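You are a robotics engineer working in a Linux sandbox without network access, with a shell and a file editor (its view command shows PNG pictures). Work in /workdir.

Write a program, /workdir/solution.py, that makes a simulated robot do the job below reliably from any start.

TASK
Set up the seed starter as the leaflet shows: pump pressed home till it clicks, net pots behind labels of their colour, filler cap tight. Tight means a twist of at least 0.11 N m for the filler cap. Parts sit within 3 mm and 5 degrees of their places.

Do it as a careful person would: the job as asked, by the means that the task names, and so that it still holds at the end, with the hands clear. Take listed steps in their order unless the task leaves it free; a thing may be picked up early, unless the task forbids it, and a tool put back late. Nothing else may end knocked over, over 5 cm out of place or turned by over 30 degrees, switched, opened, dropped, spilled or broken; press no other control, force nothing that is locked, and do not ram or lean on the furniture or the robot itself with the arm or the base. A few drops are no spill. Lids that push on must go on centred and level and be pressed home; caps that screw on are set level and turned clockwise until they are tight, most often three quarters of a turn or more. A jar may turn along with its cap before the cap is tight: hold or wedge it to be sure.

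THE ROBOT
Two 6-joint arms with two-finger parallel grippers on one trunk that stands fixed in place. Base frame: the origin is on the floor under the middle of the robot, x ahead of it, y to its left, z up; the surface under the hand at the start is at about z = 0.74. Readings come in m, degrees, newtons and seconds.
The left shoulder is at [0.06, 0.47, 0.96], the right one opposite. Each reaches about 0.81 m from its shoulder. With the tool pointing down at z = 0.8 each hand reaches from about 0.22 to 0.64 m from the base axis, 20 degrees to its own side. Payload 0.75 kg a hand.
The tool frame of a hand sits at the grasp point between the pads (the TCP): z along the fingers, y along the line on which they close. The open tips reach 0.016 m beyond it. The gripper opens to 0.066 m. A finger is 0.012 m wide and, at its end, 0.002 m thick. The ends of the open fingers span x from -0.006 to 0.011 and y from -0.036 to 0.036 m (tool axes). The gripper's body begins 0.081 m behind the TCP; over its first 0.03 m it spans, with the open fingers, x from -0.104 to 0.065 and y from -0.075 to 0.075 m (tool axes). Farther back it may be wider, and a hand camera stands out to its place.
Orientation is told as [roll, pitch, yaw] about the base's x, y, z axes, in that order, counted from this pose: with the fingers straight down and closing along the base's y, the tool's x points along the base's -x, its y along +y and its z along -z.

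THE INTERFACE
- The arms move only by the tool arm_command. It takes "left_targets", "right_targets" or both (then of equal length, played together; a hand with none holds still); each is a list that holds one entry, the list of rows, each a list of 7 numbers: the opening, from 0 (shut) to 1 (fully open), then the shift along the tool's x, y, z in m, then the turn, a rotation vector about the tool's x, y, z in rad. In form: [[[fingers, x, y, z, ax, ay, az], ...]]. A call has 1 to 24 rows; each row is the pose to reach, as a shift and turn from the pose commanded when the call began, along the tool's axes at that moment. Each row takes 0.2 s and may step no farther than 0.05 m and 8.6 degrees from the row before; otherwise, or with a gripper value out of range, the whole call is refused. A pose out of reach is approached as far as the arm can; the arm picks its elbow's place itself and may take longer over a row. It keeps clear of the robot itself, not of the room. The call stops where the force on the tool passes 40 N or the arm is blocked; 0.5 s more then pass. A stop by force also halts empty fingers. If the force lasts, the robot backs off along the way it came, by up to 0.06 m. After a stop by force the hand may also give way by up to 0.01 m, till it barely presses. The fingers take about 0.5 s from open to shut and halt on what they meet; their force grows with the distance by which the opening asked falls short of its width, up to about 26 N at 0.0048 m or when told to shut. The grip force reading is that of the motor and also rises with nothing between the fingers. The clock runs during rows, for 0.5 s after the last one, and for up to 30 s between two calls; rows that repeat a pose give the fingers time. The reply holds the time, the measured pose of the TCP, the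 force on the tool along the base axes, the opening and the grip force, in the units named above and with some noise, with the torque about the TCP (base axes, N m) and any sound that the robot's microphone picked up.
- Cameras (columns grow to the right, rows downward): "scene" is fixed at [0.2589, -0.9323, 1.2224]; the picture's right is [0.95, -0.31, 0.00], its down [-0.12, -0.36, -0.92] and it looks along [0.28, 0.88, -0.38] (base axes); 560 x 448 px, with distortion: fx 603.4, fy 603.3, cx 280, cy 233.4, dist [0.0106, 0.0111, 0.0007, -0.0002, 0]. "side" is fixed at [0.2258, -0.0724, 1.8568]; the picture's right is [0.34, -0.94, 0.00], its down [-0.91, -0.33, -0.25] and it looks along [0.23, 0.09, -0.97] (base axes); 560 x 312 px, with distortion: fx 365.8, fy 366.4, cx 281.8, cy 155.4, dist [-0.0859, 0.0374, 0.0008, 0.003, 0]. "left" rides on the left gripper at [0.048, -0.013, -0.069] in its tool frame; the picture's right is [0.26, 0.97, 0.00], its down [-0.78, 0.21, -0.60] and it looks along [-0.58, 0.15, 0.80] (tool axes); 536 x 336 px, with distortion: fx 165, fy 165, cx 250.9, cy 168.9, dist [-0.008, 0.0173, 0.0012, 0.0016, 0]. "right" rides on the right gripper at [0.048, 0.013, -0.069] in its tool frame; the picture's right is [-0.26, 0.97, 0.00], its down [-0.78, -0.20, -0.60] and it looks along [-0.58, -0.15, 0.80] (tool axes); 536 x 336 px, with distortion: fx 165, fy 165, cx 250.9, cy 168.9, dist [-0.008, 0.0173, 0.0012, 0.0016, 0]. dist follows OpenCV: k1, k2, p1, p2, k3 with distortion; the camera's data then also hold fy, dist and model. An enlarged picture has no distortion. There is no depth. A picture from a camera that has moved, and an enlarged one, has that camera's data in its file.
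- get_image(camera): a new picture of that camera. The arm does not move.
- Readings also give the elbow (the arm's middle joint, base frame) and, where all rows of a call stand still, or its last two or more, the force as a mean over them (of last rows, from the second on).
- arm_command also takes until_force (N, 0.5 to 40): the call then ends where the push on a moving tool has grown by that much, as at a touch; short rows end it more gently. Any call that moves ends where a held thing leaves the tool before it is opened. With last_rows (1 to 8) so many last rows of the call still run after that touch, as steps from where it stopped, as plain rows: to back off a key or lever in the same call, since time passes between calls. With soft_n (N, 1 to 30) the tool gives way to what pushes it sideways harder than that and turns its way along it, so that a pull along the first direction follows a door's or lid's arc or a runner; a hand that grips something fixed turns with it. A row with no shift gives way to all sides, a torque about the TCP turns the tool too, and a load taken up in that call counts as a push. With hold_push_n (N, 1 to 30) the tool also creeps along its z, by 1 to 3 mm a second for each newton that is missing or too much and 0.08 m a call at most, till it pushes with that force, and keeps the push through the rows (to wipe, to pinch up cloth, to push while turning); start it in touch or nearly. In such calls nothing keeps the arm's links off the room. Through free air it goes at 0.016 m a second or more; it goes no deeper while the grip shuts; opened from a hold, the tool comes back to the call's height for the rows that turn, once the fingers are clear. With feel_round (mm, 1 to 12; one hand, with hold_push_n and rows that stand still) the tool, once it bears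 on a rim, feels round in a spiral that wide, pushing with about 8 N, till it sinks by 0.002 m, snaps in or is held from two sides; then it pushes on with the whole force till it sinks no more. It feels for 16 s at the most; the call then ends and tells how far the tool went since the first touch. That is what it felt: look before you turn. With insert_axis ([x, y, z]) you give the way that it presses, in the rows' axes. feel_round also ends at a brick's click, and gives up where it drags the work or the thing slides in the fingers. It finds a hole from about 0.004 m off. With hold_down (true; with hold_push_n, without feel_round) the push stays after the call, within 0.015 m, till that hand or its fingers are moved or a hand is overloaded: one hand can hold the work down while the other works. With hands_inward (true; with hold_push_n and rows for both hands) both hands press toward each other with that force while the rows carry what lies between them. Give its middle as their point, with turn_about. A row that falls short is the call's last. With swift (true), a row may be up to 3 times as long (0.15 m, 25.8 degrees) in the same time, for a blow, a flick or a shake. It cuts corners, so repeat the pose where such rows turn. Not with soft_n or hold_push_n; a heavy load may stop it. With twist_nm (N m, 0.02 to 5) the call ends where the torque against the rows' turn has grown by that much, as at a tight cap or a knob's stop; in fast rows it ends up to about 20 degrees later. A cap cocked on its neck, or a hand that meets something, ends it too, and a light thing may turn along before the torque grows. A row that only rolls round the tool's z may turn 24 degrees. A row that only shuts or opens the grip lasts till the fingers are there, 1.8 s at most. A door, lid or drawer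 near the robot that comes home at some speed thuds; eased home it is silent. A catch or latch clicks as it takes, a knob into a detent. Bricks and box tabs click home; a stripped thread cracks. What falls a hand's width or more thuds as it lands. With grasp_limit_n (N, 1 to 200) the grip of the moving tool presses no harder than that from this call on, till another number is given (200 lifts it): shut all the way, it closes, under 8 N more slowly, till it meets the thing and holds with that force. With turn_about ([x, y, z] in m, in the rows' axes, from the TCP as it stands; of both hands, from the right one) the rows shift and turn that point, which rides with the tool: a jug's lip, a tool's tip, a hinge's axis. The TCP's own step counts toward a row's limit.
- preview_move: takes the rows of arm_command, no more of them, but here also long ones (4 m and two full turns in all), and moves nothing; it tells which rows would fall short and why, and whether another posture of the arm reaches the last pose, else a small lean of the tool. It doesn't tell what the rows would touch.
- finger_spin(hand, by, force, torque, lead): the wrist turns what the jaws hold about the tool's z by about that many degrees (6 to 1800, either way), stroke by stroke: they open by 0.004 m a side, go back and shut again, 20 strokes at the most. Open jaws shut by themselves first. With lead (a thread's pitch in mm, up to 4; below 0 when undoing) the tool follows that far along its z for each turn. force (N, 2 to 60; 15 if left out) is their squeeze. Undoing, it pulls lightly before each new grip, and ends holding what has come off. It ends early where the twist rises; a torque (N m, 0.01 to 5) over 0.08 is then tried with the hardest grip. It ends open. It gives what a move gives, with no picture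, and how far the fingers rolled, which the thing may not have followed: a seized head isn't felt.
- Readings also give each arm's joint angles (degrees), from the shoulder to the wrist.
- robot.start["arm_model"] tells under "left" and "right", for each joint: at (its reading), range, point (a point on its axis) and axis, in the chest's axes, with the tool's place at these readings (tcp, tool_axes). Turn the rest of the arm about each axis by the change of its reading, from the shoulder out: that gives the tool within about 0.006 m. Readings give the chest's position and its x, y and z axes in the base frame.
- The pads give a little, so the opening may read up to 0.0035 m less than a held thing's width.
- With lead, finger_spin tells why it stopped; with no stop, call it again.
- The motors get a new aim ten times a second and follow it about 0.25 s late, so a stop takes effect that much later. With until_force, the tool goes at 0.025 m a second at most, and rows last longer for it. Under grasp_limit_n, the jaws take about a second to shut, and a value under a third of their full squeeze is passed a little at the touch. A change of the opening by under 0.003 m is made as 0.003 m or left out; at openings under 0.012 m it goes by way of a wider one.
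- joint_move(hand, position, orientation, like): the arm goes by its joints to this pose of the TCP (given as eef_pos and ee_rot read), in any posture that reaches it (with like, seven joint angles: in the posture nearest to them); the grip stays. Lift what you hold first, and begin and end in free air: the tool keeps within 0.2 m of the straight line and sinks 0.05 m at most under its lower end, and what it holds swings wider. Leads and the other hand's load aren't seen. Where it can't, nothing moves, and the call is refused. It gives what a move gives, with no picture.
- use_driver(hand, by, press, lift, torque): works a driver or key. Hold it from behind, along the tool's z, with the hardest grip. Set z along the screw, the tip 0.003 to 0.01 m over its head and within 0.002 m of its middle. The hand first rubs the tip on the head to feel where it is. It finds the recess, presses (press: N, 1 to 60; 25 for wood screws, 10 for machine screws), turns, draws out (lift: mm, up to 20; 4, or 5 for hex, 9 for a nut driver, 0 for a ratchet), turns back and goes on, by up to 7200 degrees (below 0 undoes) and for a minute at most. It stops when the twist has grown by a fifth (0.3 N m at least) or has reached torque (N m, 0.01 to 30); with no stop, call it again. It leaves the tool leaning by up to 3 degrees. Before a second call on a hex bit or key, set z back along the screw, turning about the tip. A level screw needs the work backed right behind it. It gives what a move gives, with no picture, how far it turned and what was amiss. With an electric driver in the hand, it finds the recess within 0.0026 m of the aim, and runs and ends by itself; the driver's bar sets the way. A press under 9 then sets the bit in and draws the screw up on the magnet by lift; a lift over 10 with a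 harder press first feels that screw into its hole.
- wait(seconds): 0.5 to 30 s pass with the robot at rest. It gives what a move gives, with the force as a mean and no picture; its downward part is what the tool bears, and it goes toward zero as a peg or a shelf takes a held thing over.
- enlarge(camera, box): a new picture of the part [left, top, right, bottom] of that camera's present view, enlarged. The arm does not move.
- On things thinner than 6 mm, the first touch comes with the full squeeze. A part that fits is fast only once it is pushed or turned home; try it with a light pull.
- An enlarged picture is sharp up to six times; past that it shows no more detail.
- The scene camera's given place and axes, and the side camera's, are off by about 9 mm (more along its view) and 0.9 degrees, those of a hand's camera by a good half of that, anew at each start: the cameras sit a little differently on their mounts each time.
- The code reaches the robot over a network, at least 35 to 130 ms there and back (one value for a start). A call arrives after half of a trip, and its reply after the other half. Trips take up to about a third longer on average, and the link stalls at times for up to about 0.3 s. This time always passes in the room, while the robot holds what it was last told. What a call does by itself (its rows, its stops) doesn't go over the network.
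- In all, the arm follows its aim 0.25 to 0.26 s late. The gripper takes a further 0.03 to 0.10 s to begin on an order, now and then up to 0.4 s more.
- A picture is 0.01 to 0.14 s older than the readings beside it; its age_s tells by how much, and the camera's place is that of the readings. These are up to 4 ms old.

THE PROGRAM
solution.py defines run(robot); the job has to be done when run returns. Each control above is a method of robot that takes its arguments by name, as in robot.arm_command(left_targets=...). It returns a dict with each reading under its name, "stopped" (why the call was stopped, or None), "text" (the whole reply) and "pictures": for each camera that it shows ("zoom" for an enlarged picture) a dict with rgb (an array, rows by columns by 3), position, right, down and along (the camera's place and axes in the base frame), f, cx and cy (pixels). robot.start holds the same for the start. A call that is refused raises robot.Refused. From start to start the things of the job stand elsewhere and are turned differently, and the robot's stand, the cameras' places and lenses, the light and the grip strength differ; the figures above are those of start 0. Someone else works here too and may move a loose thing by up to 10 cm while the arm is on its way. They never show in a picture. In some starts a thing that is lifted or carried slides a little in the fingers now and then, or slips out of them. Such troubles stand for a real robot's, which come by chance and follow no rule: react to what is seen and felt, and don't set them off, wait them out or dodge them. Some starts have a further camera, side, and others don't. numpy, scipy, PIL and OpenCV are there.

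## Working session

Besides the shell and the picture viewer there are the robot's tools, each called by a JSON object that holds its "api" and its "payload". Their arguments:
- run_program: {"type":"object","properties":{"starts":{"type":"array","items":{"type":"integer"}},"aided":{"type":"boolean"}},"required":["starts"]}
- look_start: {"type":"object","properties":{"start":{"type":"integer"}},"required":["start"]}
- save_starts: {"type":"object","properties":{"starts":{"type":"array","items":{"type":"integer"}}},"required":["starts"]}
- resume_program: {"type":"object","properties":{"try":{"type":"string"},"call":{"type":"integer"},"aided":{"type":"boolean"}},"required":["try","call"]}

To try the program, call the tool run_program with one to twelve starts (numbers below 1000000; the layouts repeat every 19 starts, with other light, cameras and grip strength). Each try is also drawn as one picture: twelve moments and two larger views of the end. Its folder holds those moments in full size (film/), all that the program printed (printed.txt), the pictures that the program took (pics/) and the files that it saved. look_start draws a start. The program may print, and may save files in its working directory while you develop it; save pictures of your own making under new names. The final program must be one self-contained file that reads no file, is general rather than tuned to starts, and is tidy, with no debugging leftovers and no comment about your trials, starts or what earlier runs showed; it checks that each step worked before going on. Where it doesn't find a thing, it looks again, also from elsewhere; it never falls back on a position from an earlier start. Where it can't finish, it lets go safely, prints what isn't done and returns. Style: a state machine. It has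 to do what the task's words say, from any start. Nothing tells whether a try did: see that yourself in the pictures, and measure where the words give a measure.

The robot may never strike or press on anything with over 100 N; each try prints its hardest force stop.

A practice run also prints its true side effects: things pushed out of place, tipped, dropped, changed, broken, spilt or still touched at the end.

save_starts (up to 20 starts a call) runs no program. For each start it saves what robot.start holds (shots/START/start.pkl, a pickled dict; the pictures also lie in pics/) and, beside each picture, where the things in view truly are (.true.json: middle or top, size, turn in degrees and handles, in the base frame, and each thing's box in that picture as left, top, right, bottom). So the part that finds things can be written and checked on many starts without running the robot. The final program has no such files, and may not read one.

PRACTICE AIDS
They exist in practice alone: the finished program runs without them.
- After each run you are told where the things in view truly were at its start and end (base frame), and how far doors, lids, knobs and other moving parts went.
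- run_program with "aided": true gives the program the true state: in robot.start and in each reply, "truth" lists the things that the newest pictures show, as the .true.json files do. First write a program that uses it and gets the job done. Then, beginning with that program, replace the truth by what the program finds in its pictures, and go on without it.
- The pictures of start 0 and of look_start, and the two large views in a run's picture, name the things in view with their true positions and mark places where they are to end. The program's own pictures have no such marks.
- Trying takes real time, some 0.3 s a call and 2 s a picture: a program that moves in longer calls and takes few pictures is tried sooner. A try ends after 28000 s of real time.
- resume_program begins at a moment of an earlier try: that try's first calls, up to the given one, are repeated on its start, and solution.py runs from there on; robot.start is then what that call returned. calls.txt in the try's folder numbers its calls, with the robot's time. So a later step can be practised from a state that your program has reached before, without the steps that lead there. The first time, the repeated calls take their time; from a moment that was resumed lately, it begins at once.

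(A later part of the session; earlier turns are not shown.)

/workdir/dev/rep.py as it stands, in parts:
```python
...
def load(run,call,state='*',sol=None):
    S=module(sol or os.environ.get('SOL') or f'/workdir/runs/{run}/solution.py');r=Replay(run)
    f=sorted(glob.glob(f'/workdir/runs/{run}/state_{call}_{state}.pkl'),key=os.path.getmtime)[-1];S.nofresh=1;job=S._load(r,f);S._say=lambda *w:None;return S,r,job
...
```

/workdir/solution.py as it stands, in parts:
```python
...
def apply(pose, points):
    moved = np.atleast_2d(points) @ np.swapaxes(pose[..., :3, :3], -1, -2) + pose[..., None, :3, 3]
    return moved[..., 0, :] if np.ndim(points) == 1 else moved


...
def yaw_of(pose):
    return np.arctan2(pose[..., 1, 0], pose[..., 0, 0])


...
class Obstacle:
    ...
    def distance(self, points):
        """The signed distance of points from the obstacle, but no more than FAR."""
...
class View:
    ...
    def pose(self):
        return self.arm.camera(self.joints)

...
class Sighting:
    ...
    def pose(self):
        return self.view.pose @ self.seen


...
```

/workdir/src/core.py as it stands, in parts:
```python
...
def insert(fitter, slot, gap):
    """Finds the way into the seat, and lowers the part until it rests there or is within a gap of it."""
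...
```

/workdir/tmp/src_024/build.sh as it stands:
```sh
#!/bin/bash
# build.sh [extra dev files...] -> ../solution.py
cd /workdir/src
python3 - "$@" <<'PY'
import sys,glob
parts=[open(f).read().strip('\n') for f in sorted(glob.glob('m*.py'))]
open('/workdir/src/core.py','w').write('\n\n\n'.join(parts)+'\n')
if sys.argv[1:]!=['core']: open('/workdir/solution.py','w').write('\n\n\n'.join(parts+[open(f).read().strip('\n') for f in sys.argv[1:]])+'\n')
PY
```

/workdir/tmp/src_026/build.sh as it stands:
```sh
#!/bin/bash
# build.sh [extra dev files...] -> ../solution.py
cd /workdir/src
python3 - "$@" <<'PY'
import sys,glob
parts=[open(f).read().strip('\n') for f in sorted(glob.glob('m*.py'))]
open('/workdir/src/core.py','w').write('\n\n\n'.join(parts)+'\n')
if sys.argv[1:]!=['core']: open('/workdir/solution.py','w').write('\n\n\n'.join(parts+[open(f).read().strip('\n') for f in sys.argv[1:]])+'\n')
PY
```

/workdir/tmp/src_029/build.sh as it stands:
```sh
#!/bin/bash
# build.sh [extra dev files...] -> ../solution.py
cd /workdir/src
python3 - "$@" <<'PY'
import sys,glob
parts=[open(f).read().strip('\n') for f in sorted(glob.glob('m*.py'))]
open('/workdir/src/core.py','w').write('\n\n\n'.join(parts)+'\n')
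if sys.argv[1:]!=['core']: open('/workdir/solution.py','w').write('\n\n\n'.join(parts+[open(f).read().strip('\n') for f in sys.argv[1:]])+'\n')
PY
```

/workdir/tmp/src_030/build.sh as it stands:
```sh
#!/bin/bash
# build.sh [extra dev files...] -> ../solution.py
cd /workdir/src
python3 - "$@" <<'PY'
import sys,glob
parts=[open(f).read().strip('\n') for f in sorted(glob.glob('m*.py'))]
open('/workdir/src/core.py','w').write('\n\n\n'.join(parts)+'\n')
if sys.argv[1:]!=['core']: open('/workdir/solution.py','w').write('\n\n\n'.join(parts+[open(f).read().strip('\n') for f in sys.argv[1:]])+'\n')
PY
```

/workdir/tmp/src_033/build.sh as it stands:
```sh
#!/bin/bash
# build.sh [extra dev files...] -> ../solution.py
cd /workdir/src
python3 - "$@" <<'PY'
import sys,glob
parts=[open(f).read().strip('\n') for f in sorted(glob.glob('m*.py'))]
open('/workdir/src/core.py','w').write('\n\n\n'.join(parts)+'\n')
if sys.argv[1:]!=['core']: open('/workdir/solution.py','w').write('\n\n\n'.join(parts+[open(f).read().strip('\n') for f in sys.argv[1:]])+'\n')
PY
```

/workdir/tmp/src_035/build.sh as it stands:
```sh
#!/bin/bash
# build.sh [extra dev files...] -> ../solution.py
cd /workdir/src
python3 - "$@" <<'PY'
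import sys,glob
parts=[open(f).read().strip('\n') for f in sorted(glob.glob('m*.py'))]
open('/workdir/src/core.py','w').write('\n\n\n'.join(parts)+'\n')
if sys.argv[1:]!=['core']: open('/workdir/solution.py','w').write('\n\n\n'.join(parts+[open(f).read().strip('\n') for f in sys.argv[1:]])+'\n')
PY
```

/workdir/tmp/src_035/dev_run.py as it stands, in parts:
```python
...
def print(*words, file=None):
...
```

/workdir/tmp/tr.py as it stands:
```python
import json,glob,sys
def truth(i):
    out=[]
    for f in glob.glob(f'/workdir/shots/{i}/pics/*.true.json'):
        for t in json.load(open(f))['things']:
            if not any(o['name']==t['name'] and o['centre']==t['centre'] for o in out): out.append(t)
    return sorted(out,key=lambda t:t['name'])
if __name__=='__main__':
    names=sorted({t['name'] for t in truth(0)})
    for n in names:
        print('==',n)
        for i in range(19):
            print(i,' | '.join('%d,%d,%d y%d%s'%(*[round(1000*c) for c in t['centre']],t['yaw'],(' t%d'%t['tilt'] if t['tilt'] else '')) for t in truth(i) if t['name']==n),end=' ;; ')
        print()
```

```bash
cd /workdir; sed -n 150,212p src/m3_kinds.py; grep -n "def settled" -A22 src/m5_world.py; grep -n "def phantom" -A14 src/m5_world.py;  grep -n "def rests_level" -A10 src/m5_world.py; ls runs/035_start239/pics | sed -n '/^78[0-9]/p;/^79[0-9]/p;/^8[0-3][0-9]/p' | grep png | tr '\n' ' '; python3 dev/mont.py 4 400 $(ls runs/035_start239/pics/*.png | awk -F/ '{split($NF,a,"_"); if (a[1]+0>=775 && a[1]+0<=800) print}' | head -4) $(ls runs/035_start241/pics/*.png | awk -F/ '{split($NF,a,"_"); if (a[1]+0>=940 && a[1]+0<=960) print}' | head -4)
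```

```text
    mesh = Mesh([closed(lathe([(24, 0), (23.4, 31), (22, 35), (8, 36.5)]))])
    return Kind("dome", ["pale"], mesh, [rod(24, 0, 37)], [STANDING, lying(91), INVERTED],
                grips_across(Y, 47.5, (0, 0, 20), SIDEWAYS), squeeze=8.0)


def cap_kind():
    mesh = Mesh([closed(lathe([(13.6, 13), (13.6, 0), (17.07, 0), (17.07, 15), (16.07, 16)]))])
    grips = grips_across(Y, 34, (0, 0, 7), (0,), 1.0) + grips_across(
        Y, 34, (0, 0, 8), SIDEWAYS[1:], 1.0, fits=False)
    return Kind("filler cap", ["blue"], mesh, [rod(17, 0, 16)], [STANDING, lying(), INVERTED], grips)


def post_kind():
    mesh = Mesh([closed(loft([(10.95, 7, 1, 0), (10.95, 7, 1, 118), (7.9, 5, 1, 118), (7.9, 5, 1, 142)], corners=12))])
    leans = [lean for lean in range(-135, 136, 15)]
    grips = [grip for axis, width, cost in ((Y, 14, 0.0), (X, 22, 0.3))
             for height, extra in ((75, 0.0), (100, 0.5))
             for grip in grips_across(axis, width, (0, 0, height), leans, 4.0, cost + extra)]
    return Kind("lamp post", ["pale"], mesh, [block(11, 7, 1, 0, 118), block(8, 5, 1, 118, 142)],
                [STANDING, *rolled(90), lying()], grips, 2, mass=0.06, props=rolled(25, 45, 62, 118, 135, 155),
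                slips=[shift(slide * MM * UP) for slide in (-12, 12, -24, 24, -36)])


def hood_kind():
    lamp = closed(loft([(95, 28, 12.4, 1), (95, 28, 12.4, 16)], 0, -66))
    socket = loft([(11, 8, 1, 1), (14.25, 11.1, 1.5, 1), (14.25, 11.1, 1.5, 23), (8.3, 5.4, 0.8, 23),
                   (8.3, 5.4, 0.8, 1), (11, 8, 1, 1)], corners=12)
    arm = closed(loft([(11.8, 14.5, 0, 5), (11.8, 14.5, 0, 12.5)], 0, -24.5, 4))
    solids = [block(95, 28, 12, 0, 16, 0, -66), block(14.25, 11.1, 1, 0, 23), block(11.8, 14.5, 0, 0, 12.5, 0, -24.5)]
    leans = (*LEANS, 58, -58)
    grips = (grips_across(Y, 22.2, (0, 0, 17), LEANS[:3]) + grips_across(Y, 22.2, (0, 0, 18), leans, cost=0.7)
             + grips_across(Y, 56, (0, -66, 9), leans, 1.0, 4.5)
             + grips_across(X, 23.6, (0, -24, 7), leans, cost=1.5, fits=False)
             + grips_across(X, 23.6, (0, -20, 9), range(75, 300, 15), cost=1.5, fits=False)
             + grips_across(X, 28.5, (0, 0, 12), ALL_ROUND, 4.0, 3.0, fits=False))
    return Kind("lamp hood", ["pale"], Mesh([lamp, socket, arm]), solids, [STANDING, *rolled(90, 175.3)], grips, 1,
                mass=0.12, props=rolled(30, 45, 60, 75, 105, 120, 135, 150, -40, -60, -120, -140),
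                slips=[shift(-drop * MM * UP) @ about(X, sag * DEG) for drop, sag in ((4, 3), (8, 6), (11, 10))])


TANK, PUMP, DECK, CONE, DOME = tank_kind(), pump_kind(), deck_kind(), cone_kind(), dome_kind()
CAP, POST, HOOD = cap_kind(), post_kind(), hood_kind()
POTS = {colour: pot_kind(colour) for colour in POT_COLOURS}


@dataclass(eq=False)
class Slot:
    """A part's place in the tank's frame.

    The part enters its seat at the height `mouth` above that place and is free of the tank at `rise`.
    Where the fingers lack room, they may let it slide the last `drop` into its seat.
    """
    kind: Kind
    pose: np.ndarray
    mouth: float
    rise: float
    drop: float
    thing: object = None
    secured: bool = False


# The hood's weight takes up the play of the post in its socket and its own on the post.
HOOD_DROOP = shift([0, -3.8 * MM, 0]) @ about(X, 4 * DEG)
85:    def settled(self, kind, pose):
86-        """The pose in which a part comes to rest there; across the mat's edge it may tip."""
87-        uneven = self.mat and not self.rests_level(kind, pose)
88-        return settle(kind, pose, self.ground, np.arange(-18, 19, 1.5) * DEG if uneven else [0.0])
89-
90-    def phantom(self, kind, pose):
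91-        """Whether a hand has twice failed to take a part that seemed to be in this pose."""
92-        centre = apply(pose, kind.mesh.centre)
93-        return sum(miss.kind is kind and length(miss.centre - centre) < 10 * MM
94-                   and lean_of(inverse(pose) @ miss.pose) < 0.5 for miss in self.misses) > 1
95-
96-    def others(self, thing):
97-        return [other for other in self.things if other is not thing]
98-
99-    def holder(self, thing):
100-        return next((arm for arm in self.arms if arm.held is thing), None)
101-
102-    def obstacles(self, ignore=()):
103-        limbs = [limb for arm in self.arms if arm not in ignore
104-                 for limb in (Obstacle(HAND_SOLIDS, arm.hand()), Obstacle([rod(45, 0, 300)], arm.forearm()))]
105-        return [obstacle for obstacle in self.fixtures + self.holders + self.things + limbs if obstacle not in ignore]
106-
107-    def rooms(self, arm, joints, opening=None, ignore=()):
90:    def phantom(self, kind, pose):
91-        """Whether a hand has twice failed to take a part that seemed to be in this pose."""
92-        centre = apply(pose, kind.mesh.centre)
93-        return sum(miss.kind is kind and length(miss.centre - centre) < 10 * MM
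94-                   and lean_of(inverse(pose) @ miss.pose) < 0.5 for miss in self.misses) > 1
95-
96-    def others(self, thing):
97-        return [other for other in self.things if other is not thing]
98-
99-    def holder(self, thing):
100-        return next((arm for arm in self.arms if arm.held is thing), None)
101-
102-    def obstacles(self, ignore=()):
103-        limbs = [limb for arm in self.arms if arm not in ignore
104-                 for limb in (Obstacle(HAND_SOLIDS, arm.hand()), Obstacle([rod(45, 0, 300)], arm.forearm()))]
80:    def rests_level(self, kind, pose, margin=0.0):
81-        """Whether a part lies wholly on the mat or wholly beside it."""
82-        over = self.over_mat(apply(pose, kind.points))
83-        return (over.min(-1) > margin) | (over.max(-1) < -margin)
84-
85-    def settled(self, kind, pose):
86-        """The pose in which a part comes to rest there; across the mat's edge it may tip."""
87-        uneven = self.mat and not self.rests_level(kind, pose)
88-        return settle(kind, pose, self.ground, np.arange(-18, 19, 1.5) * DEG if uneven else [0.0])
89-
90-    def phantom(self, kind, pose):
788_zoom.png 792_zoom.png 796_zoom.png 799_zoom.png 802_zoom.png 806_zoom.png 809_zoom.png 812_zoom.png 815_zoom.png 818_zoom.png 822_zoom.png 825_zoom.png 828_zoom.png 831_zoom.png 834_zoom.png 837_zoom.png 
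```

View /workdir/tmp/x.png

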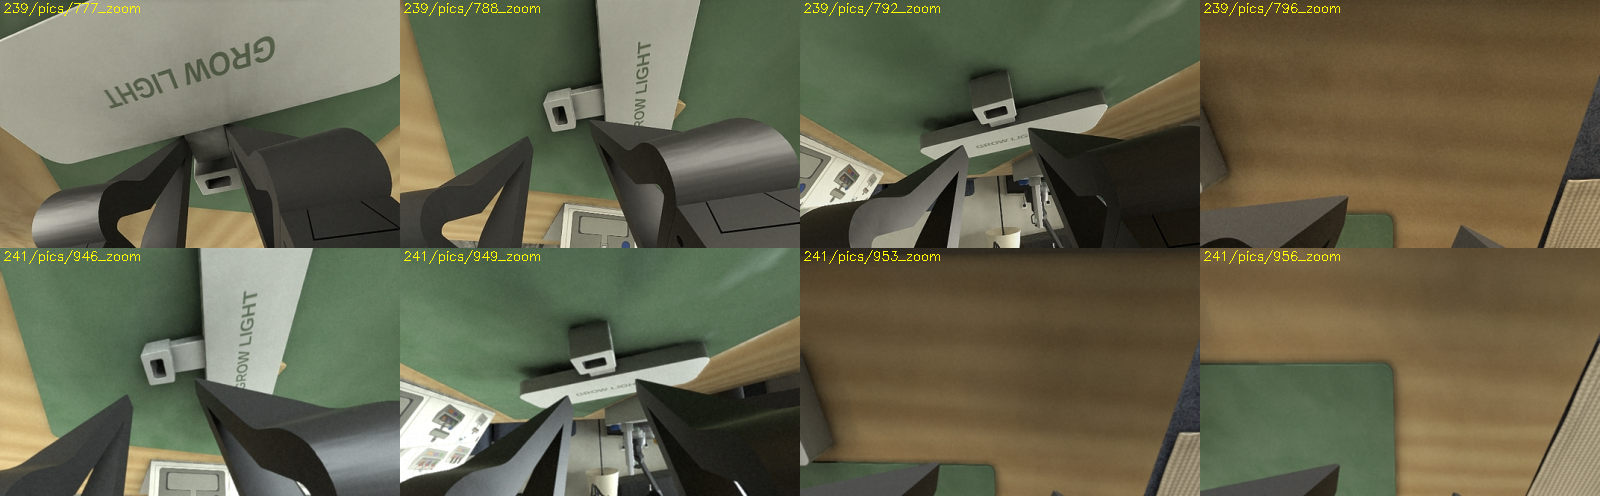

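```bash
cd /workdir; ls runs/035_start239; cat dev/rep.py | head -70; grep -n -i hood shots/11/*scene*.true.json | head; python3 - <<'E'
import sys; sys.path.insert(0,'tmp')
from tr import truth
for i in (11,13):
    t=truth(i)
    for k in (t if isinstance(t,list) else t.items()):
        if 'hood' in str(k) or 'mat' in str(k)[:30]: print(i,k)
E
```

```text
calls.txt
film
film.png
pics
printed.txt
solution.py
"""rep.py RUN [first_call] : replays a run offline from the state at first_call using that run's own solution.py (or SOL env)"""
import sys,os,glob,pickle,types,runpy,numpy as np,cv2
sys.path.insert(0,'/workdir/dev');import mont
np.set_printoptions(precision=2,suppress=True,linewidth=190)
def module(path):
    m=types.ModuleType('<run_path>');sys.modules['<run_path>']=m;exec(compile(open(path).read(),path,'exec'),m.__dict__);return m
class End(Exception): pass
class Replay:
    class Refused(Exception): pass
    def __init__(s,run):
        s.L=pickle.load(open(f'/workdir/runs/{run}/log.pkl','rb'));s.start=s.L['start'];s.first=s.L.get('first',0);s.count=s.first;s.sights=[];s.truth=None
    def __getattr__(s,name):
        if name not in('arm_command','enlarge','wait','joint_move','get_image'): raise AttributeError(name)
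        def call(**k):
            i=s.count-s.first
            if i>=len(s.L['calls']) or s.L['calls'][i][0]!=name: raise End(f'at {s.count}')
            s.count+=1;r=dict(s.L['calls'][i][2]);r['pictures']={c:{**p,'rgb':cv2.imdecode(p['rgb'],1)} for c,p in r['pictures'].items()};s.truth=r.get('truth') or s.truth;return r
        return call
def load(run,call,state='*',sol=None):
    S=module(sol or os.environ.get('SOL') or f'/workdir/runs/{run}/solution.py');r=Replay(run)
    f=sorted(glob.glob(f'/workdir/runs/{run}/state_{call}_{state}.pkl'),key=os.path.getmtime)[-1];S.nofresh=1;job=S._load(r,f);S._say=lambda *w:None;return S,r,job
def draw(S,v,mesh,seen,im=None,col=(255,0,0),s=1,n=150):
    if im is None: im=cv2.resize(v.rgb,None,fx=s,fy=s,interpolation=cv2.INTER_CUBIC)
    P,_,_=S.Tracer(v,mesh,masked=False).outline(seen,n);A=S.apply(seen,P)
    for u in (v.pixels(A[A[:,2]>.01])+.5)*s-.5:
        if abs(u).max()<5000: cv2.circle(im,tuple(int(round(a*16)) for a in u),12,col,-1,cv2.LINE_AA,4)
    return im
def show(ims,cols,w): mont.mont([np.ascontiguousarray(i[:,:,::-1]) for i in ims],cols,w)
if __name__=='__main__':
    run=sys.argv[1];want=[int(a) for a in sys.argv[2:]];ims=[]
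    states=sorted({int(os.path.basename(f).split('_')[1]) for f in glob.glob(f'/workdir/runs/{run}/state_*')})
    for c in want:
        S,r,job=load(run,max(s for s in states if s<c))
        try:
            while r.count<c: job.step()
        except Exception as e: pass
        p=r.L['calls'][c-1-r.first][2]['pictures']['zoom'];im=cv2.imdecode(p['rgb'],1)
        for (n,k,g),col in zip([x for x in r.sights if x[0]==c],[(255,0,0),(0,255,0),(255,255,0),(0,255,255)]*3): draw(S,g.view,k.mesh,g.seen,im,col)
        cv2.putText(im,str(c),(3,16),0,.6,(255,255,0),2);ims.append(im)
    show(ims,min(3,len(ims)) if len(ims)!=4 else 2,440 if len(ims)>4 or len(ims)==3 else 536)
11 {'name': 'green potting mat', 'centre': [0.545, -0.04, 0.751], 'size': [0.78, 0.3, 0.022], 'yaw': -90.0, 'tilt': 0, 'foot_top_z': [0.74, 0.762], 'box': [172, 78, 415, 257]}
11 {'name': 'lamp hood', 'centre': [0.629, -0.312, 0.759], 'size': [0.19, 0.105, 0.023], 'yaw': -90.0, 'tilt': 0, 'foot_top_z': [0.748, 0.771], 'box': [328, 89, 381, 128]}
13 {'name': 'green potting mat', 'centre': [0.545, -0.04, 0.751], 'size': [0.78, 0.3, 0.022], 'yaw': -90.0, 'tilt': 0, 'foot_top_z': [0.74, 0.762], 'box': [130, 85, 410, 266]}
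13 {'name': 'lamp hood', 'centre': [0.621, -0.336, 0.759], 'size': [0.19, 0.105, 0.023], 'yaw': -88.0, 'tilt': 0, 'foot_top_z': [0.748, 0.771], 'box': [136, 138, 201, 183]}grep: shots/11/*scene*.true.json: No such file or directory
```

```bash
cd /workdir; cut -c1-150 runs/035_start239/calls.txt | sed -n '765,795p'; python3 dev/mont.py 5 320 $(ls runs/035_start239/pics/*.png | awk -F/ '{split($NF,a,"_"); if (a[1]+0>=745 && a[1]+0<=793) print}' | tail -5) $(ls runs/035_start241/pics/*.png | awk -F/ '{split($NF,a,"_"); if (a[1]+0>=900 && a[1]+0<=950) print}' | tail -5); cat dev/go.sh; cat src/dev_run.py | head -120
```

```text
765 1100.2 s wait
766 1100.2 s enlarge
767 1102.1 s arm_command
768 1103.1 s wait
769 1103.2 s enlarge
770 1104.8 s arm_command
771 1105.9 s wait
772 1106.0 s enlarge
773 1107.4 s arm_command
774 1108.5 s wait
775 1108.6 s enlarge
776 1110.6 s arm_command
777 1111.7 s wait
778 1111.8 s enlarge
779 1113.2 s arm_command
780 1114.3 s wait
781 1114.4 s enlarge
782 1115.9 s arm_command
783 1117.0 s wait
784 1117.0 s enlarge
785 1118.7 s arm_command
786 1119.8 s wait
787 1119.8 s enlarge
788 1124.8 s arm_command
789 1128.6 s arm_command
790 1129.7 s wait
791 1129.8 s enlarge
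792 1132.3 s arm_command
793 1133.4 s wait
794 1133.5 s enlarge
795 1139.8 s arm_command
#!/bin/bash
# go.sh STATEFILE 'stop1,stop2' [extra dev file]
cd /workdir
python3 - "$1" "$2" <<'PY'
import sys,json,glob
json.dump(dict(resume=(glob.glob('/workdir/runs/'+sys.argv[1]+'*')+[''])[0] if sys.argv[1] else '',stop=[s for s in sys.argv[2].split(',') if s],**json.loads(__import__('os').environ.get('OPT','{}')),only=[s for s in __import__('os').environ.get('ONLY','').split(',') if s]),open('/workdir/tmp/dev.json','w'));print(open('/workdir/tmp/dev.json').read())
PY
src/build.sh dev_log.py dev_run.py $3 && python3 -c "import solution"
import io as _io, traceback as _tb, glob as _glob, json as _json
_NAMES = {'seed starter tank': TANK, 'grow deck': DECK, 'green net pot': POTS['green'], 'purple net pot': POTS['purple'],
          'orange net pot': POTS['orange'], 'peat cone': CONE, 'sprouting dome': DOME, 'lamp post': POST,
          'lamp hood': HOOD, 'water pump': PUMP, 'filler cap': CAP}


def _shared(robot):
    table = {"robot": robot, **{"kind " + name: kind for name, kind in _NAMES.items()}}
    table.update({name: value for name, value in globals().items()
                  if isinstance(value, Obstacle) or isinstance(value, type) and value.__module__ == Job.__module__})
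    return table


def _dump(job, robot, path):
    ids = {id(value): name for name, value in _shared(robot).items()}
    for view in job.views:
        view.fields = {}
        for name in ("image", "colours", "clear"):
            view.__dict__.pop(name, None)

    class P(_pickle.Pickler):
        def persistent_id(self, value):
            return ids.get(id(value))
    with open(path, "wb") as file:
        P(file).dump((job, robot.count))


def _load(robot, path):
    table = _shared(robot)

    class U(_pickle.Unpickler):
        def persistent_load(self, name):
            return table[name]
    job, robot.count = U(open(path, "rb")).load()
    for arm in job.arms:
        arm.__dict__.setdefault("sounds", "")
    job.world.__dict__.setdefault("misses", [])
    job.__dict__.setdefault("tank_searches", 0)
    job.__dict__.setdefault("inspection_due", False)
    return job


def _say(*words):
    with open("trace.txt", "a") as file:
        print(*words, file=file)


_measure = measure_grasp


def print(*words, file=None):
    import builtins
    if file is not None:
        return builtins.print(*words, file=file)
    _say("  TROUBLE", *words)
    if "Trouble" not in _tb.format_exc(limit=0) and "NoneType: None" not in _tb.format_exc(limit=0):
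        _say(_tb.format_exc(limit=-3))


def measure_grasp(world, arm, *more):
    before = arm.grasp.pose
    seen = _measure(world, arm, *more)
    change = motion_of(inverse(arm.grasp.pose) @ before)
    _say("     grasp", seen, (change[:3] / MM).round(1), (change[3:] / DEG).round(1), "w", round(arm.width / MM, 1))
    return seen


_sight = sight


def sight(world, view, thing, covariance, radius=0.0, pose=None):
    found = _sight(world, view, thing, covariance, radius, pose)
    start = thing.pose if pose is None else pose
    _say("     sight #%d" % view.arm.robot.count, thing.kind.name, "m%.2f s%.2f t%.2f" % (found.match, found.share, tint(found, thing.kind)),
         ((apply(found.pose, thing.kind.mesh.centre) - apply(start, thing.kind.mesh.centre)) / MM).round(1),
         (pose_change(start, found.pose)[3:] / DEG).round(1))
    if hasattr(view.arm.robot, "sights"):
        view.arm.robot.sights.append((view.arm.robot.count, thing.kind, found))
    return found


_lower = Fitter.lower


def _logged_lower(self, height, *more, **named):
    left = _lower(self, height, *more, **named)
    _say("     lower to %.1f" % (height / MM), named.get("force", ""), "->", (self.place / MM).round(1), self.arm.reply[self.arm.side + "_contact_force"], self.arm.reply["stopped"] or "", self.arm.reply.get("heard", ""))
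    if 0 and self.arm.held and self.arm.held.kind is HOOD and _json.load(open("/workdir/tmp/dev.json")).get("only"):
        snap(self.arm, self.arm.held.pose[:3, 3], 0.1)
        t = {t["name"]: t for t in self.arm.robot.truth}
        if "lamp post" in t and "lamp hood" in t:
            _say("         ", [(t[n]["centre"], t[n]["yaw"], t[n]["tilt"], t[n]["foot_top_z"]) for n in ("lamp post", "lamp hood")])
    return left


Fitter.lower = _logged_lower


_CONFIG = _json.load(open("/workdir/tmp/dev.json"))


def _truth_line(job, robot):
    things = {t["name"]: t for t in robot.truth or []}
    if "seed starter tank" in things:
        robot.true_tank = things["seed starter tank"]
    tank = getattr(robot, "true_tank", None)
    mine = [t for t in robot.truth or [] if job.part and _NAMES.get(t["name"]) is job.part.kind]
    if tank and mine:
        frame = inverse(planar(*tank["centre"], tank["yaw"] * DEG) @ shift([0, 0, -0.043]))
        t = min(mine, key=lambda t: length(np.array(t["centre"]) - job.part.centre))
        _say("     TRUE", t["name"], (apply(frame, np.array(t["centre"])) / MM).round(1), "yaw", round(wrap((t["yaw"] - tank["yaw"]) * DEG) / DEG),
             "tilt", t["tilt"], "| believed", (apply(inverse(job.tank.pose), job.part.centre) / MM).round(1))


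def _drive(job, robot, config, save=True):
    np.set_printoptions(suppress=True, linewidth=200)
    while job.state != "done":
        if save:
            _dump(job, robot, "state_%d_%s.pkl" % (robot.count, job.state))
        move = job.move
```

View /workdir/tmp/x.png

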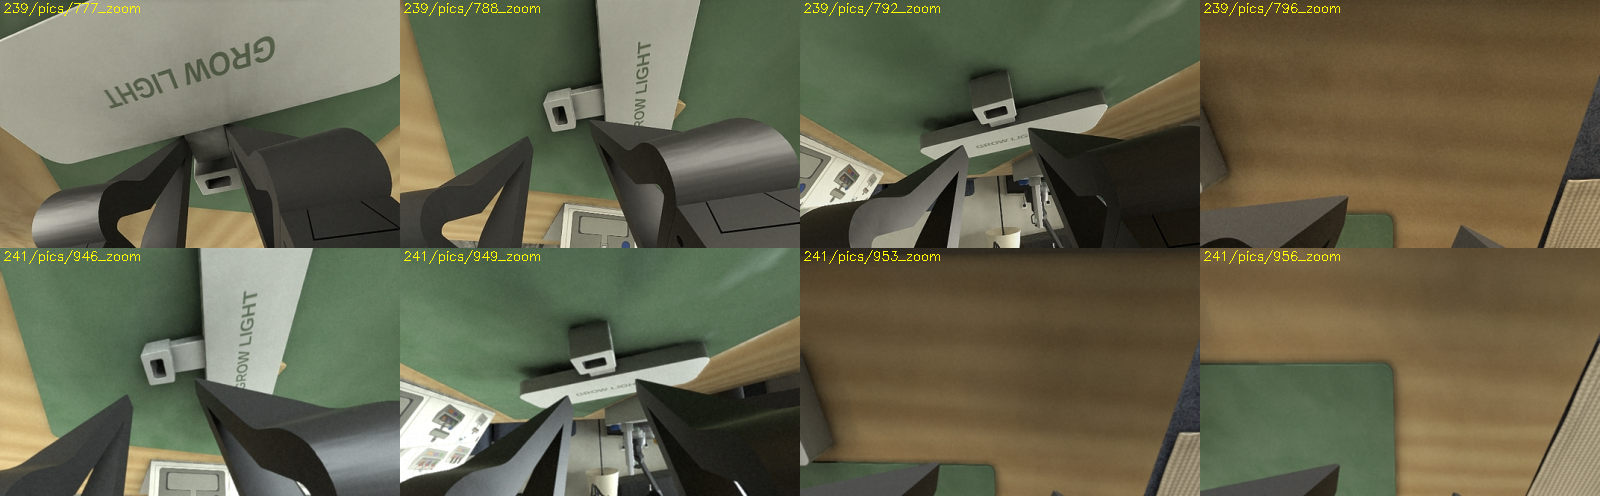

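```bash
cd /workdir; cat src/m9_planning.py; sed -n 120,200p src/dev_run.py; python3 dev/mont.py 2 640 runs/035_start239/pics/788_zoom.png runs/035_start239/pics/792_zoom.png $(ls runs/035_start239/pics/*.png | awk -F/ '{split($NF,a,"_"); if (a[1]+0>=822 && a[1]+0<=845) print}' | sed -n '4p;6p')
```

```text
# ------------------------------------------------------------------------------ planning

STANDOFF = 55 * MM
LEAST_ROOM = 1.5 * MM
REGRASP_COST = 9.0
WORK_SPOTS = [(0.38, 0.27), (0.38, -0.27), (0.42, 0.0)]


@dataclass(eq=False)
class Berth:
    """A pose in which a part is picked up or put down.

    The part is free once it has risen by `rise`; the fingers open by `play` on each side.
    `toll` is the cost of leaving the part here for good. Only a berth on the tank has a `gap`,
    which is how far it lies above the part's seat.
    """
    pose: np.ndarray
    rise: float = 25 * MM
    play: float = 8 * MM
    toll: float = np.inf
    gap: float = None
    cost: float = 0.0

    @property
    def snug(self):
        return self.gap is not None

    def opening(self, grip):
        return min(grip.width + 2 * self.play, WIDE_OPEN)


@dataclass(eq=False)
class Move:
    """The next thing to do with a part: an arm picks it up, or puts it down, with the part in this pose."""
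    arm: Arm
    grip: Grip
    berth: Berth
    pose: np.ndarray
    cost: float


def reach_cost(arm, hands):
    """What it costs to hold the hand in each pose, leaving aside what is in its way."""
    return strain(arm.solve(hands)) + 1.2 * (np.pi - lean_of(hands)) ** 2


def access_cost(world, arm, thing, berth, grip, hands):
    """What it costs to reach each pose of the hand, with the ways to it and away from it."""
    ways = [hands @ shift(-UP * STANDOFF * part) for part in (0, 0.3, 0.6, 1)]
    joints = arm.solve(np.array(ways + [shift(UP * berth.rise * part) @ hands for part in (0.5, 1)]))
    cost = reach_cost(arm, hands) - strain(joints[0]).clip(0, 99) + strain(joints).max(0)
    cost[np.ptp(joints, axis=0).max(-1) > 40 * DEG] = np.inf
    usable = np.isfinite(cost)
    if usable.any():
        rooms = world.rooms(arm, joints[:, usable], berth.opening(grip), (thing, *world.arms)).min(1)
        cost[usable] += np.where(rooms > LEAST_ROOM, 5 * np.exp(-rooms / (4 * MM)), np.inf).sum(0)
    return cost


def plan_move(world, thing, berths):
    """The first move of the cheapest way to take a part from the first berth to one where it may stay.

    The way may lead over other berths, to change the grip or the hand. Costs are first reckoned
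    without obstacles, and made exact wherever the cheapest way passes. None if there is no way.
    """
    kind, holder = thing.kind, world.holder(thing)
    grips = kind.grips + ([holder.grasp] if holder else [])
    poses = np.array([berth.pose for berth in berths])[:, None] @ kind.twins
    hands = poses[:, None] @ np.array([grip.pose for grip in grips])[:, None]
    lowest = (hands[..., Z, :3] @ HAND_CORNERS.T).min(-1) + hands[..., Z, 3]
    extra = np.array([[berth.cost + (grip.cost if grip.fits or not berth.snug else np.inf) for grip in grips]
                      for berth in berths])[..., None]
    costs = np.stack([np.where(lowest > TABLE_TOP, reach_cost(arm, hands) + extra, np.inf) for arm in world.arms], 1)
    exact = np.zeros(costs.shape[:3], bool)
    if holder:
        costs[0], exact[0] = np.inf, True
        costs[0, world.arms.index(holder), -1] = 0
    while True:
        total, way = cheapest_way(costs.min(-1), np.array([berth.toll for berth in berths]), bool(holder))
        if not np.isfinite(total):
            return None
        unchecked = [step for step in way if not exact[step]]
        if not unchecked:
            berth, arm, grip = step = way[1 if holder else 0]
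            return Move(world.arms[arm], grips[grip], berths[berth], poses[berth, costs[step].argmin()], total)
        for berth, arm, grip in unchecked:
            exact[berth, arm, grip] = True
            costs[berth, arm, grip] = extra[berth, grip] + access_cost(
                world, world.arms[arm], thing, berths[berth], grips[grip], hands[berth, grip])


def cheapest_way(costs, tolls, held):
    """The least total cost over up to four carries, and the (berth, arm, grip) of each pick and put."""
    puts = costs.reshape(len(costs), -1).copy()
    picks = costs.copy()
    picks[1:, :, -1] += np.inf if held else 0
    picks, puts[0] = picks.reshape(puts.shape), np.inf
    reached, ways = np.r_[0, np.full(len(costs) - 1, np.inf)], [[]] * len(costs)
    best = np.inf, []
    for _ in range(4):
        lifted = reached[:, None] + picks
        source, carried = lifted.argmin(0), lifted.min(0) + puts
        ways = [ways[source[hold]] + [(source[hold], hold), (berth, hold)]
                for berth, hold in enumerate(carried.argmin(1))]
        reached = carried.min(1)
        if (reached + tolls).min() < best[0]:
            best = (reached + tolls).min(), ways[(reached + tolls).argmin()]
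        reached = reached + REGRASP_COST
    return best[0], [(berth, *divmod(hold, costs.shape[2])) for berth, hold in best[1]]


def free_berths(world, thing, keep_clear=(), toll=np.inf):
    """Level places with room around them where a part can be put down, for each way in which it can rest."""
    kind, floor = thing.kind, CELLS[::2, ::2] + (MAT_TOP + 6 * MM) * UP
    obstacles = world.obstacles((thing, TABLE, world.mat, *world.arms)) + world.doubts + list(keep_clear)
    room = np.min([obstacle.distance(floor) for obstacle in obstacles], 0) * world.table[::2, ::2]
    spots = floor[6:-20:4, 40:-40:4].reshape(-1, 3)
    spots[:, Z] = world.ground(spots)
    berths = []
    for rest in kind.rests:
        turns = full_turn(12) if abs(rest[Z, Z]) < 0.9 else full_turn(12)[:12 // kind.symmetry if kind.symmetry else 1]
        for pose in about(Z, turns) @ rest:
            poses = shift(spots) @ pose
            clear = cell_values(room, apply(poses, kind.points)).min(1)
            usable = (clear > 10 * MM) & world.rests_level(kind, poses, 6 * MM)
            costs = np.where(usable, 5 * np.exp(-clear / 0.015), np.inf)
            for home in WORK_SPOTS:
                ranks = costs + 10 * length(spots[:, :2] - home)
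                for _ in range(1 if len(turns) > 6 else 3):
                    best = ranks.argmin()
                    if np.isfinite(ranks[best]):
                        berths.append(Berth(poses[best], toll=toll + 4 * (rest[Z, Z] < 0.9), cost=costs[best]))
                    ranks[length(spots - spots[best]) < 50 * MM] = np.inf
    return berths


def tank_goal(world, tank):
    """Where both hands reach the tank from above: level, in the middle and square to the robot."""
    across = np.c_[CELLS[:, 0, X], np.zeros((len(CELLS), 2))]
    edge = across[np.argmax(world.over_mat(across) > 0), X]
    x = min(0.31, edge - 82 * MM) if edge > 0.365 else max(0.31, edge + 72 * MM)
    return planar(x, 0, world.ground(np.array([x, 0, 0])), np.copysign(np.pi / 2, yaw_of(tank.pose)))


def plan_tank_way(world, tank):
    """Poses along which the tank can slide to its goal, and the parts that stand in the way; or None."""
    goal = tank_goal(world, tank)
    outline = np.vstack([section(125, 64, 10, 10), block_points([block(120, 60, 0, 10, 10)], 15 * MM)])
    obstacles = world.obstacles((tank, *tank.riders, TABLE, world.mat, *world.arms))
    loose = np.array([obstacle in world.things and obstacle.kind is not POST for obstacle in obstacles])
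    progress = np.linspace(0, 1, 41)
    best, least = None, np.inf
    variants = grid([0, -0.03, 0.03, -0.06, 0.06], [0, -0.015, 0.015], [0.1, 0.25, 0.45], [0.3, 0.5])
    for bend, aside, begin, span in variants:
        places = tank.pose[:3, 3] + np.outer(progress, goal[:3, 3] + [0, aside, 0] - tank.pose[:3, 3])
        places[:, Y] += bend * np.sin(np.pi * progress)
        yaws = yaw_of(tank.pose) + wrap(yaw_of(goal) - yaw_of(tank.pose)) * np.clip((progress - begin) / span, 0, 1)
        way = planar(places[:, X], places[:, Y], world.ground(places), yaws)
        rooms = np.array([obstacle.distance(apply(way, outline)).min(1) for obstacle in obstacles])
        grazed = rooms.min(1) < np.minimum(18 * MM, rooms[:, 0] - 3 * MM)
        cost = (np.where(grazed, np.where(loose, 1, np.inf), 0.3 * np.exp(-rooms.min(1) / 0.02)).sum()
                + 10 * abs(bend) + 25 * abs(aside) + 0.3 * begin - 0.2 * span)
        if cost < least:
            best, least = (way, [obstacle for obstacle, hit in zip(obstacles, grazed) if hit]), cost
    return best


def plan_pull(world, tank, way):
    """The arm and grip that take the tank farthest along its way, and the number of poses that they reach."""
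    options, berth = [], Berth(tank.pose, rise=0.0)
    for arm in world.arms:
        for grip in TANK.grips:
            hands = way @ grip.pose
            first = access_cost(world, arm, tank, berth, grip, hands[:1])[0]
            if np.isfinite(first):
                joints = arm.solve(hands)
                costs = np.maximum(reach_cost(arm, hands), strain(arm.solve(hands @ shift(-UP * STANDOFF))))
                fine = (costs < 6) & (world.room(arm, joints, grip.width, (tank, *tank.riders, *world.arms)) > 8 * MM)
                fine[1:] &= np.abs(np.diff(joints, axis=0)).max(1) < 15 * DEG
                count = np.append(fine, False).argmin()
                if count > 4:
                    shortfall = 15 * (1 - count / len(way)) + 4 * (count < len(way))
                    cost = first + costs[:count].mean() + grip.cost + shortfall
                    options.append((Move(arm, grip, berth, tank.pose, cost), count))
    return min(options, key=lambda option: option[0].cost, default=None)
        move = job.move
        _say("#%d t%.0f" % (robot.count, max(arm.reply["time"] for arm in job.arms)), job.state,
             job.part.kind.name if job.part else "",
             "%s lean %d w%.0f cost %.1f" % (move.arm.side, 180 - lean_of(move.pose @ move.grip.pose) / DEG, move.grip.width / MM, move.cost)
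             if move and job.state in ("pick", "carry") else "")
        here = job.state + (" " + job.part.kind.name if job.part else "")
        if any(here.startswith(stop) for stop in config.get("stop", [])):
            return
        robot.note, state = here, job.state
        if state == "next_part" and config.get("only"):
            job.slots = [slot for slot in job.slots if any(word in slot.kind.name for word in config["only"])]
        job.step()
        if job.state == "finish" and config.get("late") and job.slots and job.slots[-1].thing and not hasattr(job, "late"):
            job.late, job.state = True, "recover"
            _say("  TROUBLE (late recover test)")
        if state == "check":
            _truth_line(job, robot)


def run(robot):
    cv2.setNumThreads(1)
    config = _CONFIG
    robot = Logged(robot)
    try:
        if robot.start["time"] > 0.3:
            job = _load(robot, config["resume"])
            robot.first = robot.count
            _say("resumed", config["resume"], robot.start["time"], max(arm.reply["time"] for arm in job.arms))
        else:
            job = Job(robot)
        if "experiment" in globals():
            experiment(job, robot)
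        else:
            _drive(job, robot, config)
    except Exception:
        _say(_tb.format_exc(limit=-1) if "Trouble" in _tb.format_exc(limit=0) else _tb.format_exc(limit=-3))
    finally:
        import resource
        _say("RSS", resource.getrusage(resource.RUSAGE_SELF).ru_maxrss // 1024, "cpu", round(_time.process_time()))
        robot.save(first=getattr(robot, "__dict__").get("first", 0))
```

View /workdir/tmp/x.png

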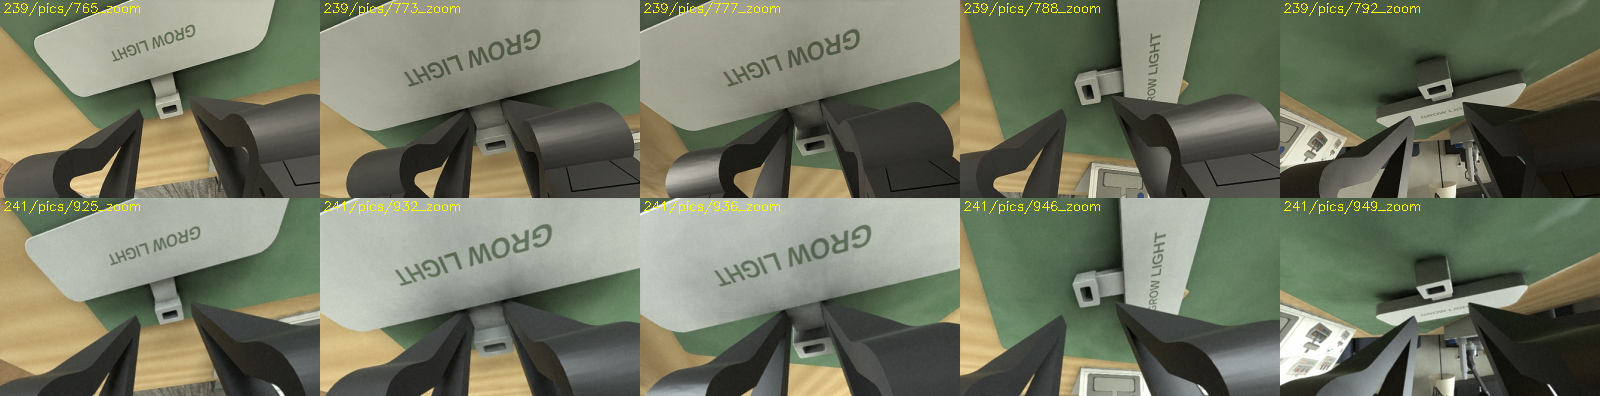

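```bash
cd /workdir; grep -n "POST_HOLDER" src/m*.py; sed -n 1,84p src/m5_world.py; for r in 028_start182 028_start184; do grep -n "lamp hood" runs/$r/trace.txt | grep -v "sight" | head -14; done; python3 - <<'E'
import sys; sys.path.insert(0,'tmp')
from tr import truth
for i in (11,13):
    t=truth(i)
    for k in (t if isinstance(t,list) else t.items()):
        if 'post' in str(k): print(i,k)
E
cat runs/035_start239/pics/788_zoom.json | tr -d ' \n' | cut -c1-400
```

```text
src/m5_world.py:50:POST_HOLDER = [block(20, 16, 0, 0, 14)]
src/mc_job.py:144:        world.holders = [Obstacle(POST_HOLDER, pose) for pose in posts if lean_of(pose) < 10 * DEG] or world.holders
# ----------------------------------------------------------------------------- the world

FAR = 50 * MM
CELL = 2.5 * MM
CELLS = grid(np.arange(252) * CELL + 0.19, np.arange(-248, 248) * CELL, [0.0]).reshape(252, -1, 3)


@dataclass(eq=False)
class Obstacle:
    solids: list
    pose: np.ndarray

    def distance(self, points):
        """The signed distance of points from the obstacle, but no more than FAR."""
        local = apply(inverse(self.pose), points)
        solids = np.array(self.solids)
        low, high = (solids[:, :3] - solids[:, 3:6]).min(0) - FAR, (solids[:, :3] + solids[:, 3:6]).max(0) + FAR
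        near = ((local > low) & (local < high)).all(-1)
        distance = np.full(near.shape, FAR)
        if near.any():
            distance[near] = np.minimum(np.min([block_distance(solid, local[near]) for solid in solids], 0), FAR)
        return distance


class Thing(Obstacle):
    """A part of the kit, where it is believed to be."""

    def __init__(self, kind, pose, riders=()):
        super().__init__(kind.solids, pose)
        self.kind, self.riders = kind, list(riders)

    def move_to(self, pose):
        """Changes the pose, and that of the parts which are fitted to this one."""
        for rider in self.riders:
            rider.pose = pose @ inverse(self.pose) @ rider.pose
        self.pose = pose

    @property
    def centre(self):
        return apply(self.pose, self.kind.mesh.centre)

    @property
    def points(self):
        return apply(self.pose, self.kind.points)


TABLE = Obstacle([block(400, 900, 0, 500, TABLE_TOP / MM, 600)], np.eye(4))
ROBOT_BASE = Obstacle([block(182, 700, 0, 700, 837), block(120, 700, 0, 700, 1300)], np.eye(4))
UNSURVEYED = Obstacle([block(400, 800, 0, 700, 895, 600), block(100, 800, 0, 700, 1100, 800)], np.eye(4))
POST_HOLDER = [block(20, 16, 0, 0, 14)]
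HAND_SOLIDS = [block(30, 58, 20, -90, 0), block(80, 75, 40, -150, -85, -28), rod(40, -250, -150)]
FOREARM_RADIUS = 45 * MM


class World:
    """What stands on the table, and how much room it leaves to the arms."""

    def __init__(self, arms):
        self.arms = arms
        self.things, self.holders, self.doubts, self.misses = [], [], [], []
        self.fixtures = [TABLE, ROBOT_BASE, UNSURVEYED]
        self.mat = self.leaflet = None
        self.table = np.ones(CELLS.shape[:2], bool)

    def over_mat(self, points):
        """How far within the mat's edge points lie, seen from above."""
        local = apply(inverse(self.mat.pose), points)
        return (self.mat.solids[0][3:5] - np.abs(local[..., :2])).min(-1)

    def ground(self, points, bearers=()):
        """The height of the mat or table under points, or of some upright things that stand there."""
        height = np.where(self.over_mat(points) > 0, MAT_TOP, TABLE_TOP) if self.mat else MAT_TOP + 0 * points[..., Z]
        for bearer in bearers:
            local = apply(inverse(bearer.pose), points) * [1, 1, 0]
            for solid in bearer.solids:
                under = block_distance(solid, local + solid[Z] * UP) < 0
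                height = np.where(under, np.maximum(height, bearer.pose[Z, 3] + solid[Z] + solid[5]), height)
        return height

    def rests_level(self, kind, pose, margin=0.0):
        """Whether a part lies wholly on the mat or wholly beside it."""
        over = self.over_mat(apply(pose, kind.points))
        return (over.min(-1) > margin) | (over.max(-1) < -margin)

400:#712 t1025 plan lamp hood 
401:#712 t1025 pick lamp hood right lean 10 w24 cost 19.7
406:#725 t1044 plan lamp hood 
407:#725 t1044 carry lamp hood right lean 9 w24 cost 15.1
410:#728 t1049 put_down lamp hood 
412:#738 t1060 plan lamp hood 
413:#738 t1060 pick lamp hood right lean 9 w22 cost 1.5
416:#741 t1065 plan lamp hood 
417:#741 t1065 pick lamp hood right lean 48 w24 cost 22.8
420:#745 t1074 plan lamp hood 
421:#745 t1074 pick lamp hood right lean 16 w22 cost 1.6
426:#754 t1086 plan lamp hood 
427:#754 t1086 carry lamp hood right lean 10 w22 cost 1.1
432:#759 t1094 fit lamp hood 
435:#773 t1109 plan lamp hood 
436:#773 t1109 pick lamp hood right lean 11 w24 cost 18.5
441:#785 t1127 plan lamp hood 
442:#785 t1127 carry lamp hood right lean 10 w24 cost 15.1
445:#788 t1133 put_down lamp hood 
447:#798 t1144 plan lamp hood 
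448:#798 t1144 pick lamp hood right lean 9 w22 cost 1.2
451:#801 t1148 plan lamp hood 
452:#801 t1148 pick lamp hood right lean 46 w24 cost 23.8
455:#804 t1156 plan lamp hood 
456:#804 t1156 pick lamp hood right lean 15 w22 cost 1.3
461:#813 t1169 plan lamp hood 
462:#813 t1169 carry lamp hood right lean 10 w22 cost 0.8
467:#818 t1176 fit lamp hood 
11 {'name': 'lamp post', 'centre': [0.525, -0.22, 0.819], 'size': [0.022, 0.014, 0.142], 'yaw': -90.0, 'tilt': 0, 'foot_top_z': [0.748, 0.89], 'box': [341, 122, 354, 139]}
13 {'name': 'lamp post', 'centre': [0.525, -0.22, 0.819], 'size': [0.022, 0.014, 0.142], 'yaw': -90.0, 'tilt': 0, 'foot_top_z': [0.748, 0.89], 'box': [200, 134, 217, 149]}
{"position":[0.4752,-0.3392,0.8922],"right":[-0.2208,0.9729,0.0689],"down":[0.682,0.1036,0.7239],"along":[0.6972,0.2068,-0.6865],"f":218.8,"cx":216.1,"cy":221.8,"age_s":0.031}
```

```bash
cd /workdir; grep -n "def block_points" -A14 src/m*.py; grep -n "def cell_values" -A8 src/m*.py; grep -n "def block_distance" -A8 src/m*.py; dev/go.sh '' '' >/dev/null; cp solution.py tmp/devsol.py; src/build.sh; cmp solution.py tmp/solution_035.py; cat > dev/holder.py <<'E'
import rep,sys,numpy as np
S,r,job=rep.load(sys.argv[1],int(sys.argv[2]),'carry',sol='/workdir/tmp/devsol.py')
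w=job.world;m=job.move
print('holders',[h.pose[:3,3] for h in w.holders])
print('berth',m.pose[:3,3],S.yaw_of(m.pose)/S.DEG,m.berth.cost)
P=S.apply(m.pose,job.part.kind.points)
for h in w.holders: print(h.distance(P).min(),h.solids)
E
cd dev; ./L holder.py 028_start182 725
```

```text
src/m2_shapes.py:105:def block_points(solids, spacing):
src/m2_shapes.py-106-    """Points spread over the surfaces of blocks."""
src/m2_shapes.py-107-    found = []
src/m2_shapes.py-108-    for solid in solids:
src/m2_shapes.py-109-        points = grid(*[np.linspace(-half, half, int(2 * half / spacing) + 2) for half in solid[3:6]])
src/m2_shapes.py-110-        points = points[(np.abs(points) > solid[3:6] - 1e-6).any(1)]
src/m2_shapes.py-111-        core = np.clip(points[:, :2], solid[6] - solid[3:5], solid[3:5] - solid[6])
src/m2_shapes.py-112-        rim = points[:, :2] - core
src/m2_shapes.py-113-        points[:, :2] = core + unit(rim) * np.minimum(length(rim), solid[6])[:, None]
src/m2_shapes.py-114-        found.append(points + solid[:3])
src/m2_shapes.py-115-    return np.vstack(found)
src/m2_shapes.py-116-
src/m2_shapes.py-117-
src/m2_shapes.py-118-def finger_rings(side, opening, swell=0.0, levels=None):
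src/m2_shapes.py-119-    """One finger in the hand's frame, whose origin lies between the two fingertips."""
src/m5_world.py:160:def cell_values(values, points):
src/m5_world.py-161-    """What a map over all cells, or over every so many of them, holds under points."""
src/m5_world.py-162-    cells = np.round((points - CELLS[0, 0])[..., :2] / CELL * len(values) / len(CELLS)).astype(int)
src/m5_world.py-163-    return values[tuple(np.moveaxis(cells.clip(0, np.subtract(values.shape, 1)), -1, 0))]
src/m5_world.py-164-
src/m5_world.py-165-
src/m5_world.py-166-def joint_path(arm, corners):
src/m5_world.py-167-    """Joint angles along straight lines between corners, a row apart; slower downward, where a hit would be hard."""
src/m5_world.py-168-    path = [corners[0]]
src/m2_shapes.py:97:def block_distance(solid, points):
src/m2_shapes.py-98-    """The signed distance of points from a block, both in the same frame."""
src/m2_shapes.py-99-    beyond = np.abs(points - solid[:3]) - solid[3:6]
src/m2_shapes.py-100-    x, y, z = beyond[..., X] + solid[6], beyond[..., Y] + solid[6], beyond[..., Z]
src/m2_shapes.py-101-    flat = np.hypot(np.maximum(x, 0), np.maximum(y, 0)) + np.minimum(np.maximum(x, y), 0) - solid[6]
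src/m2_shapes.py-102-    return np.hypot(np.maximum(flat, 0), np.maximum(z, 0)) + np.minimum(np.maximum(flat, z), 0)
src/m2_shapes.py-103-
src/m2_shapes.py-104-
src/m2_shapes.py-105-def block_points(solids, spacing):
holders []
berth [ 0.54 -0.32  0.75] -150.00000000000003 0.178369966736262
```

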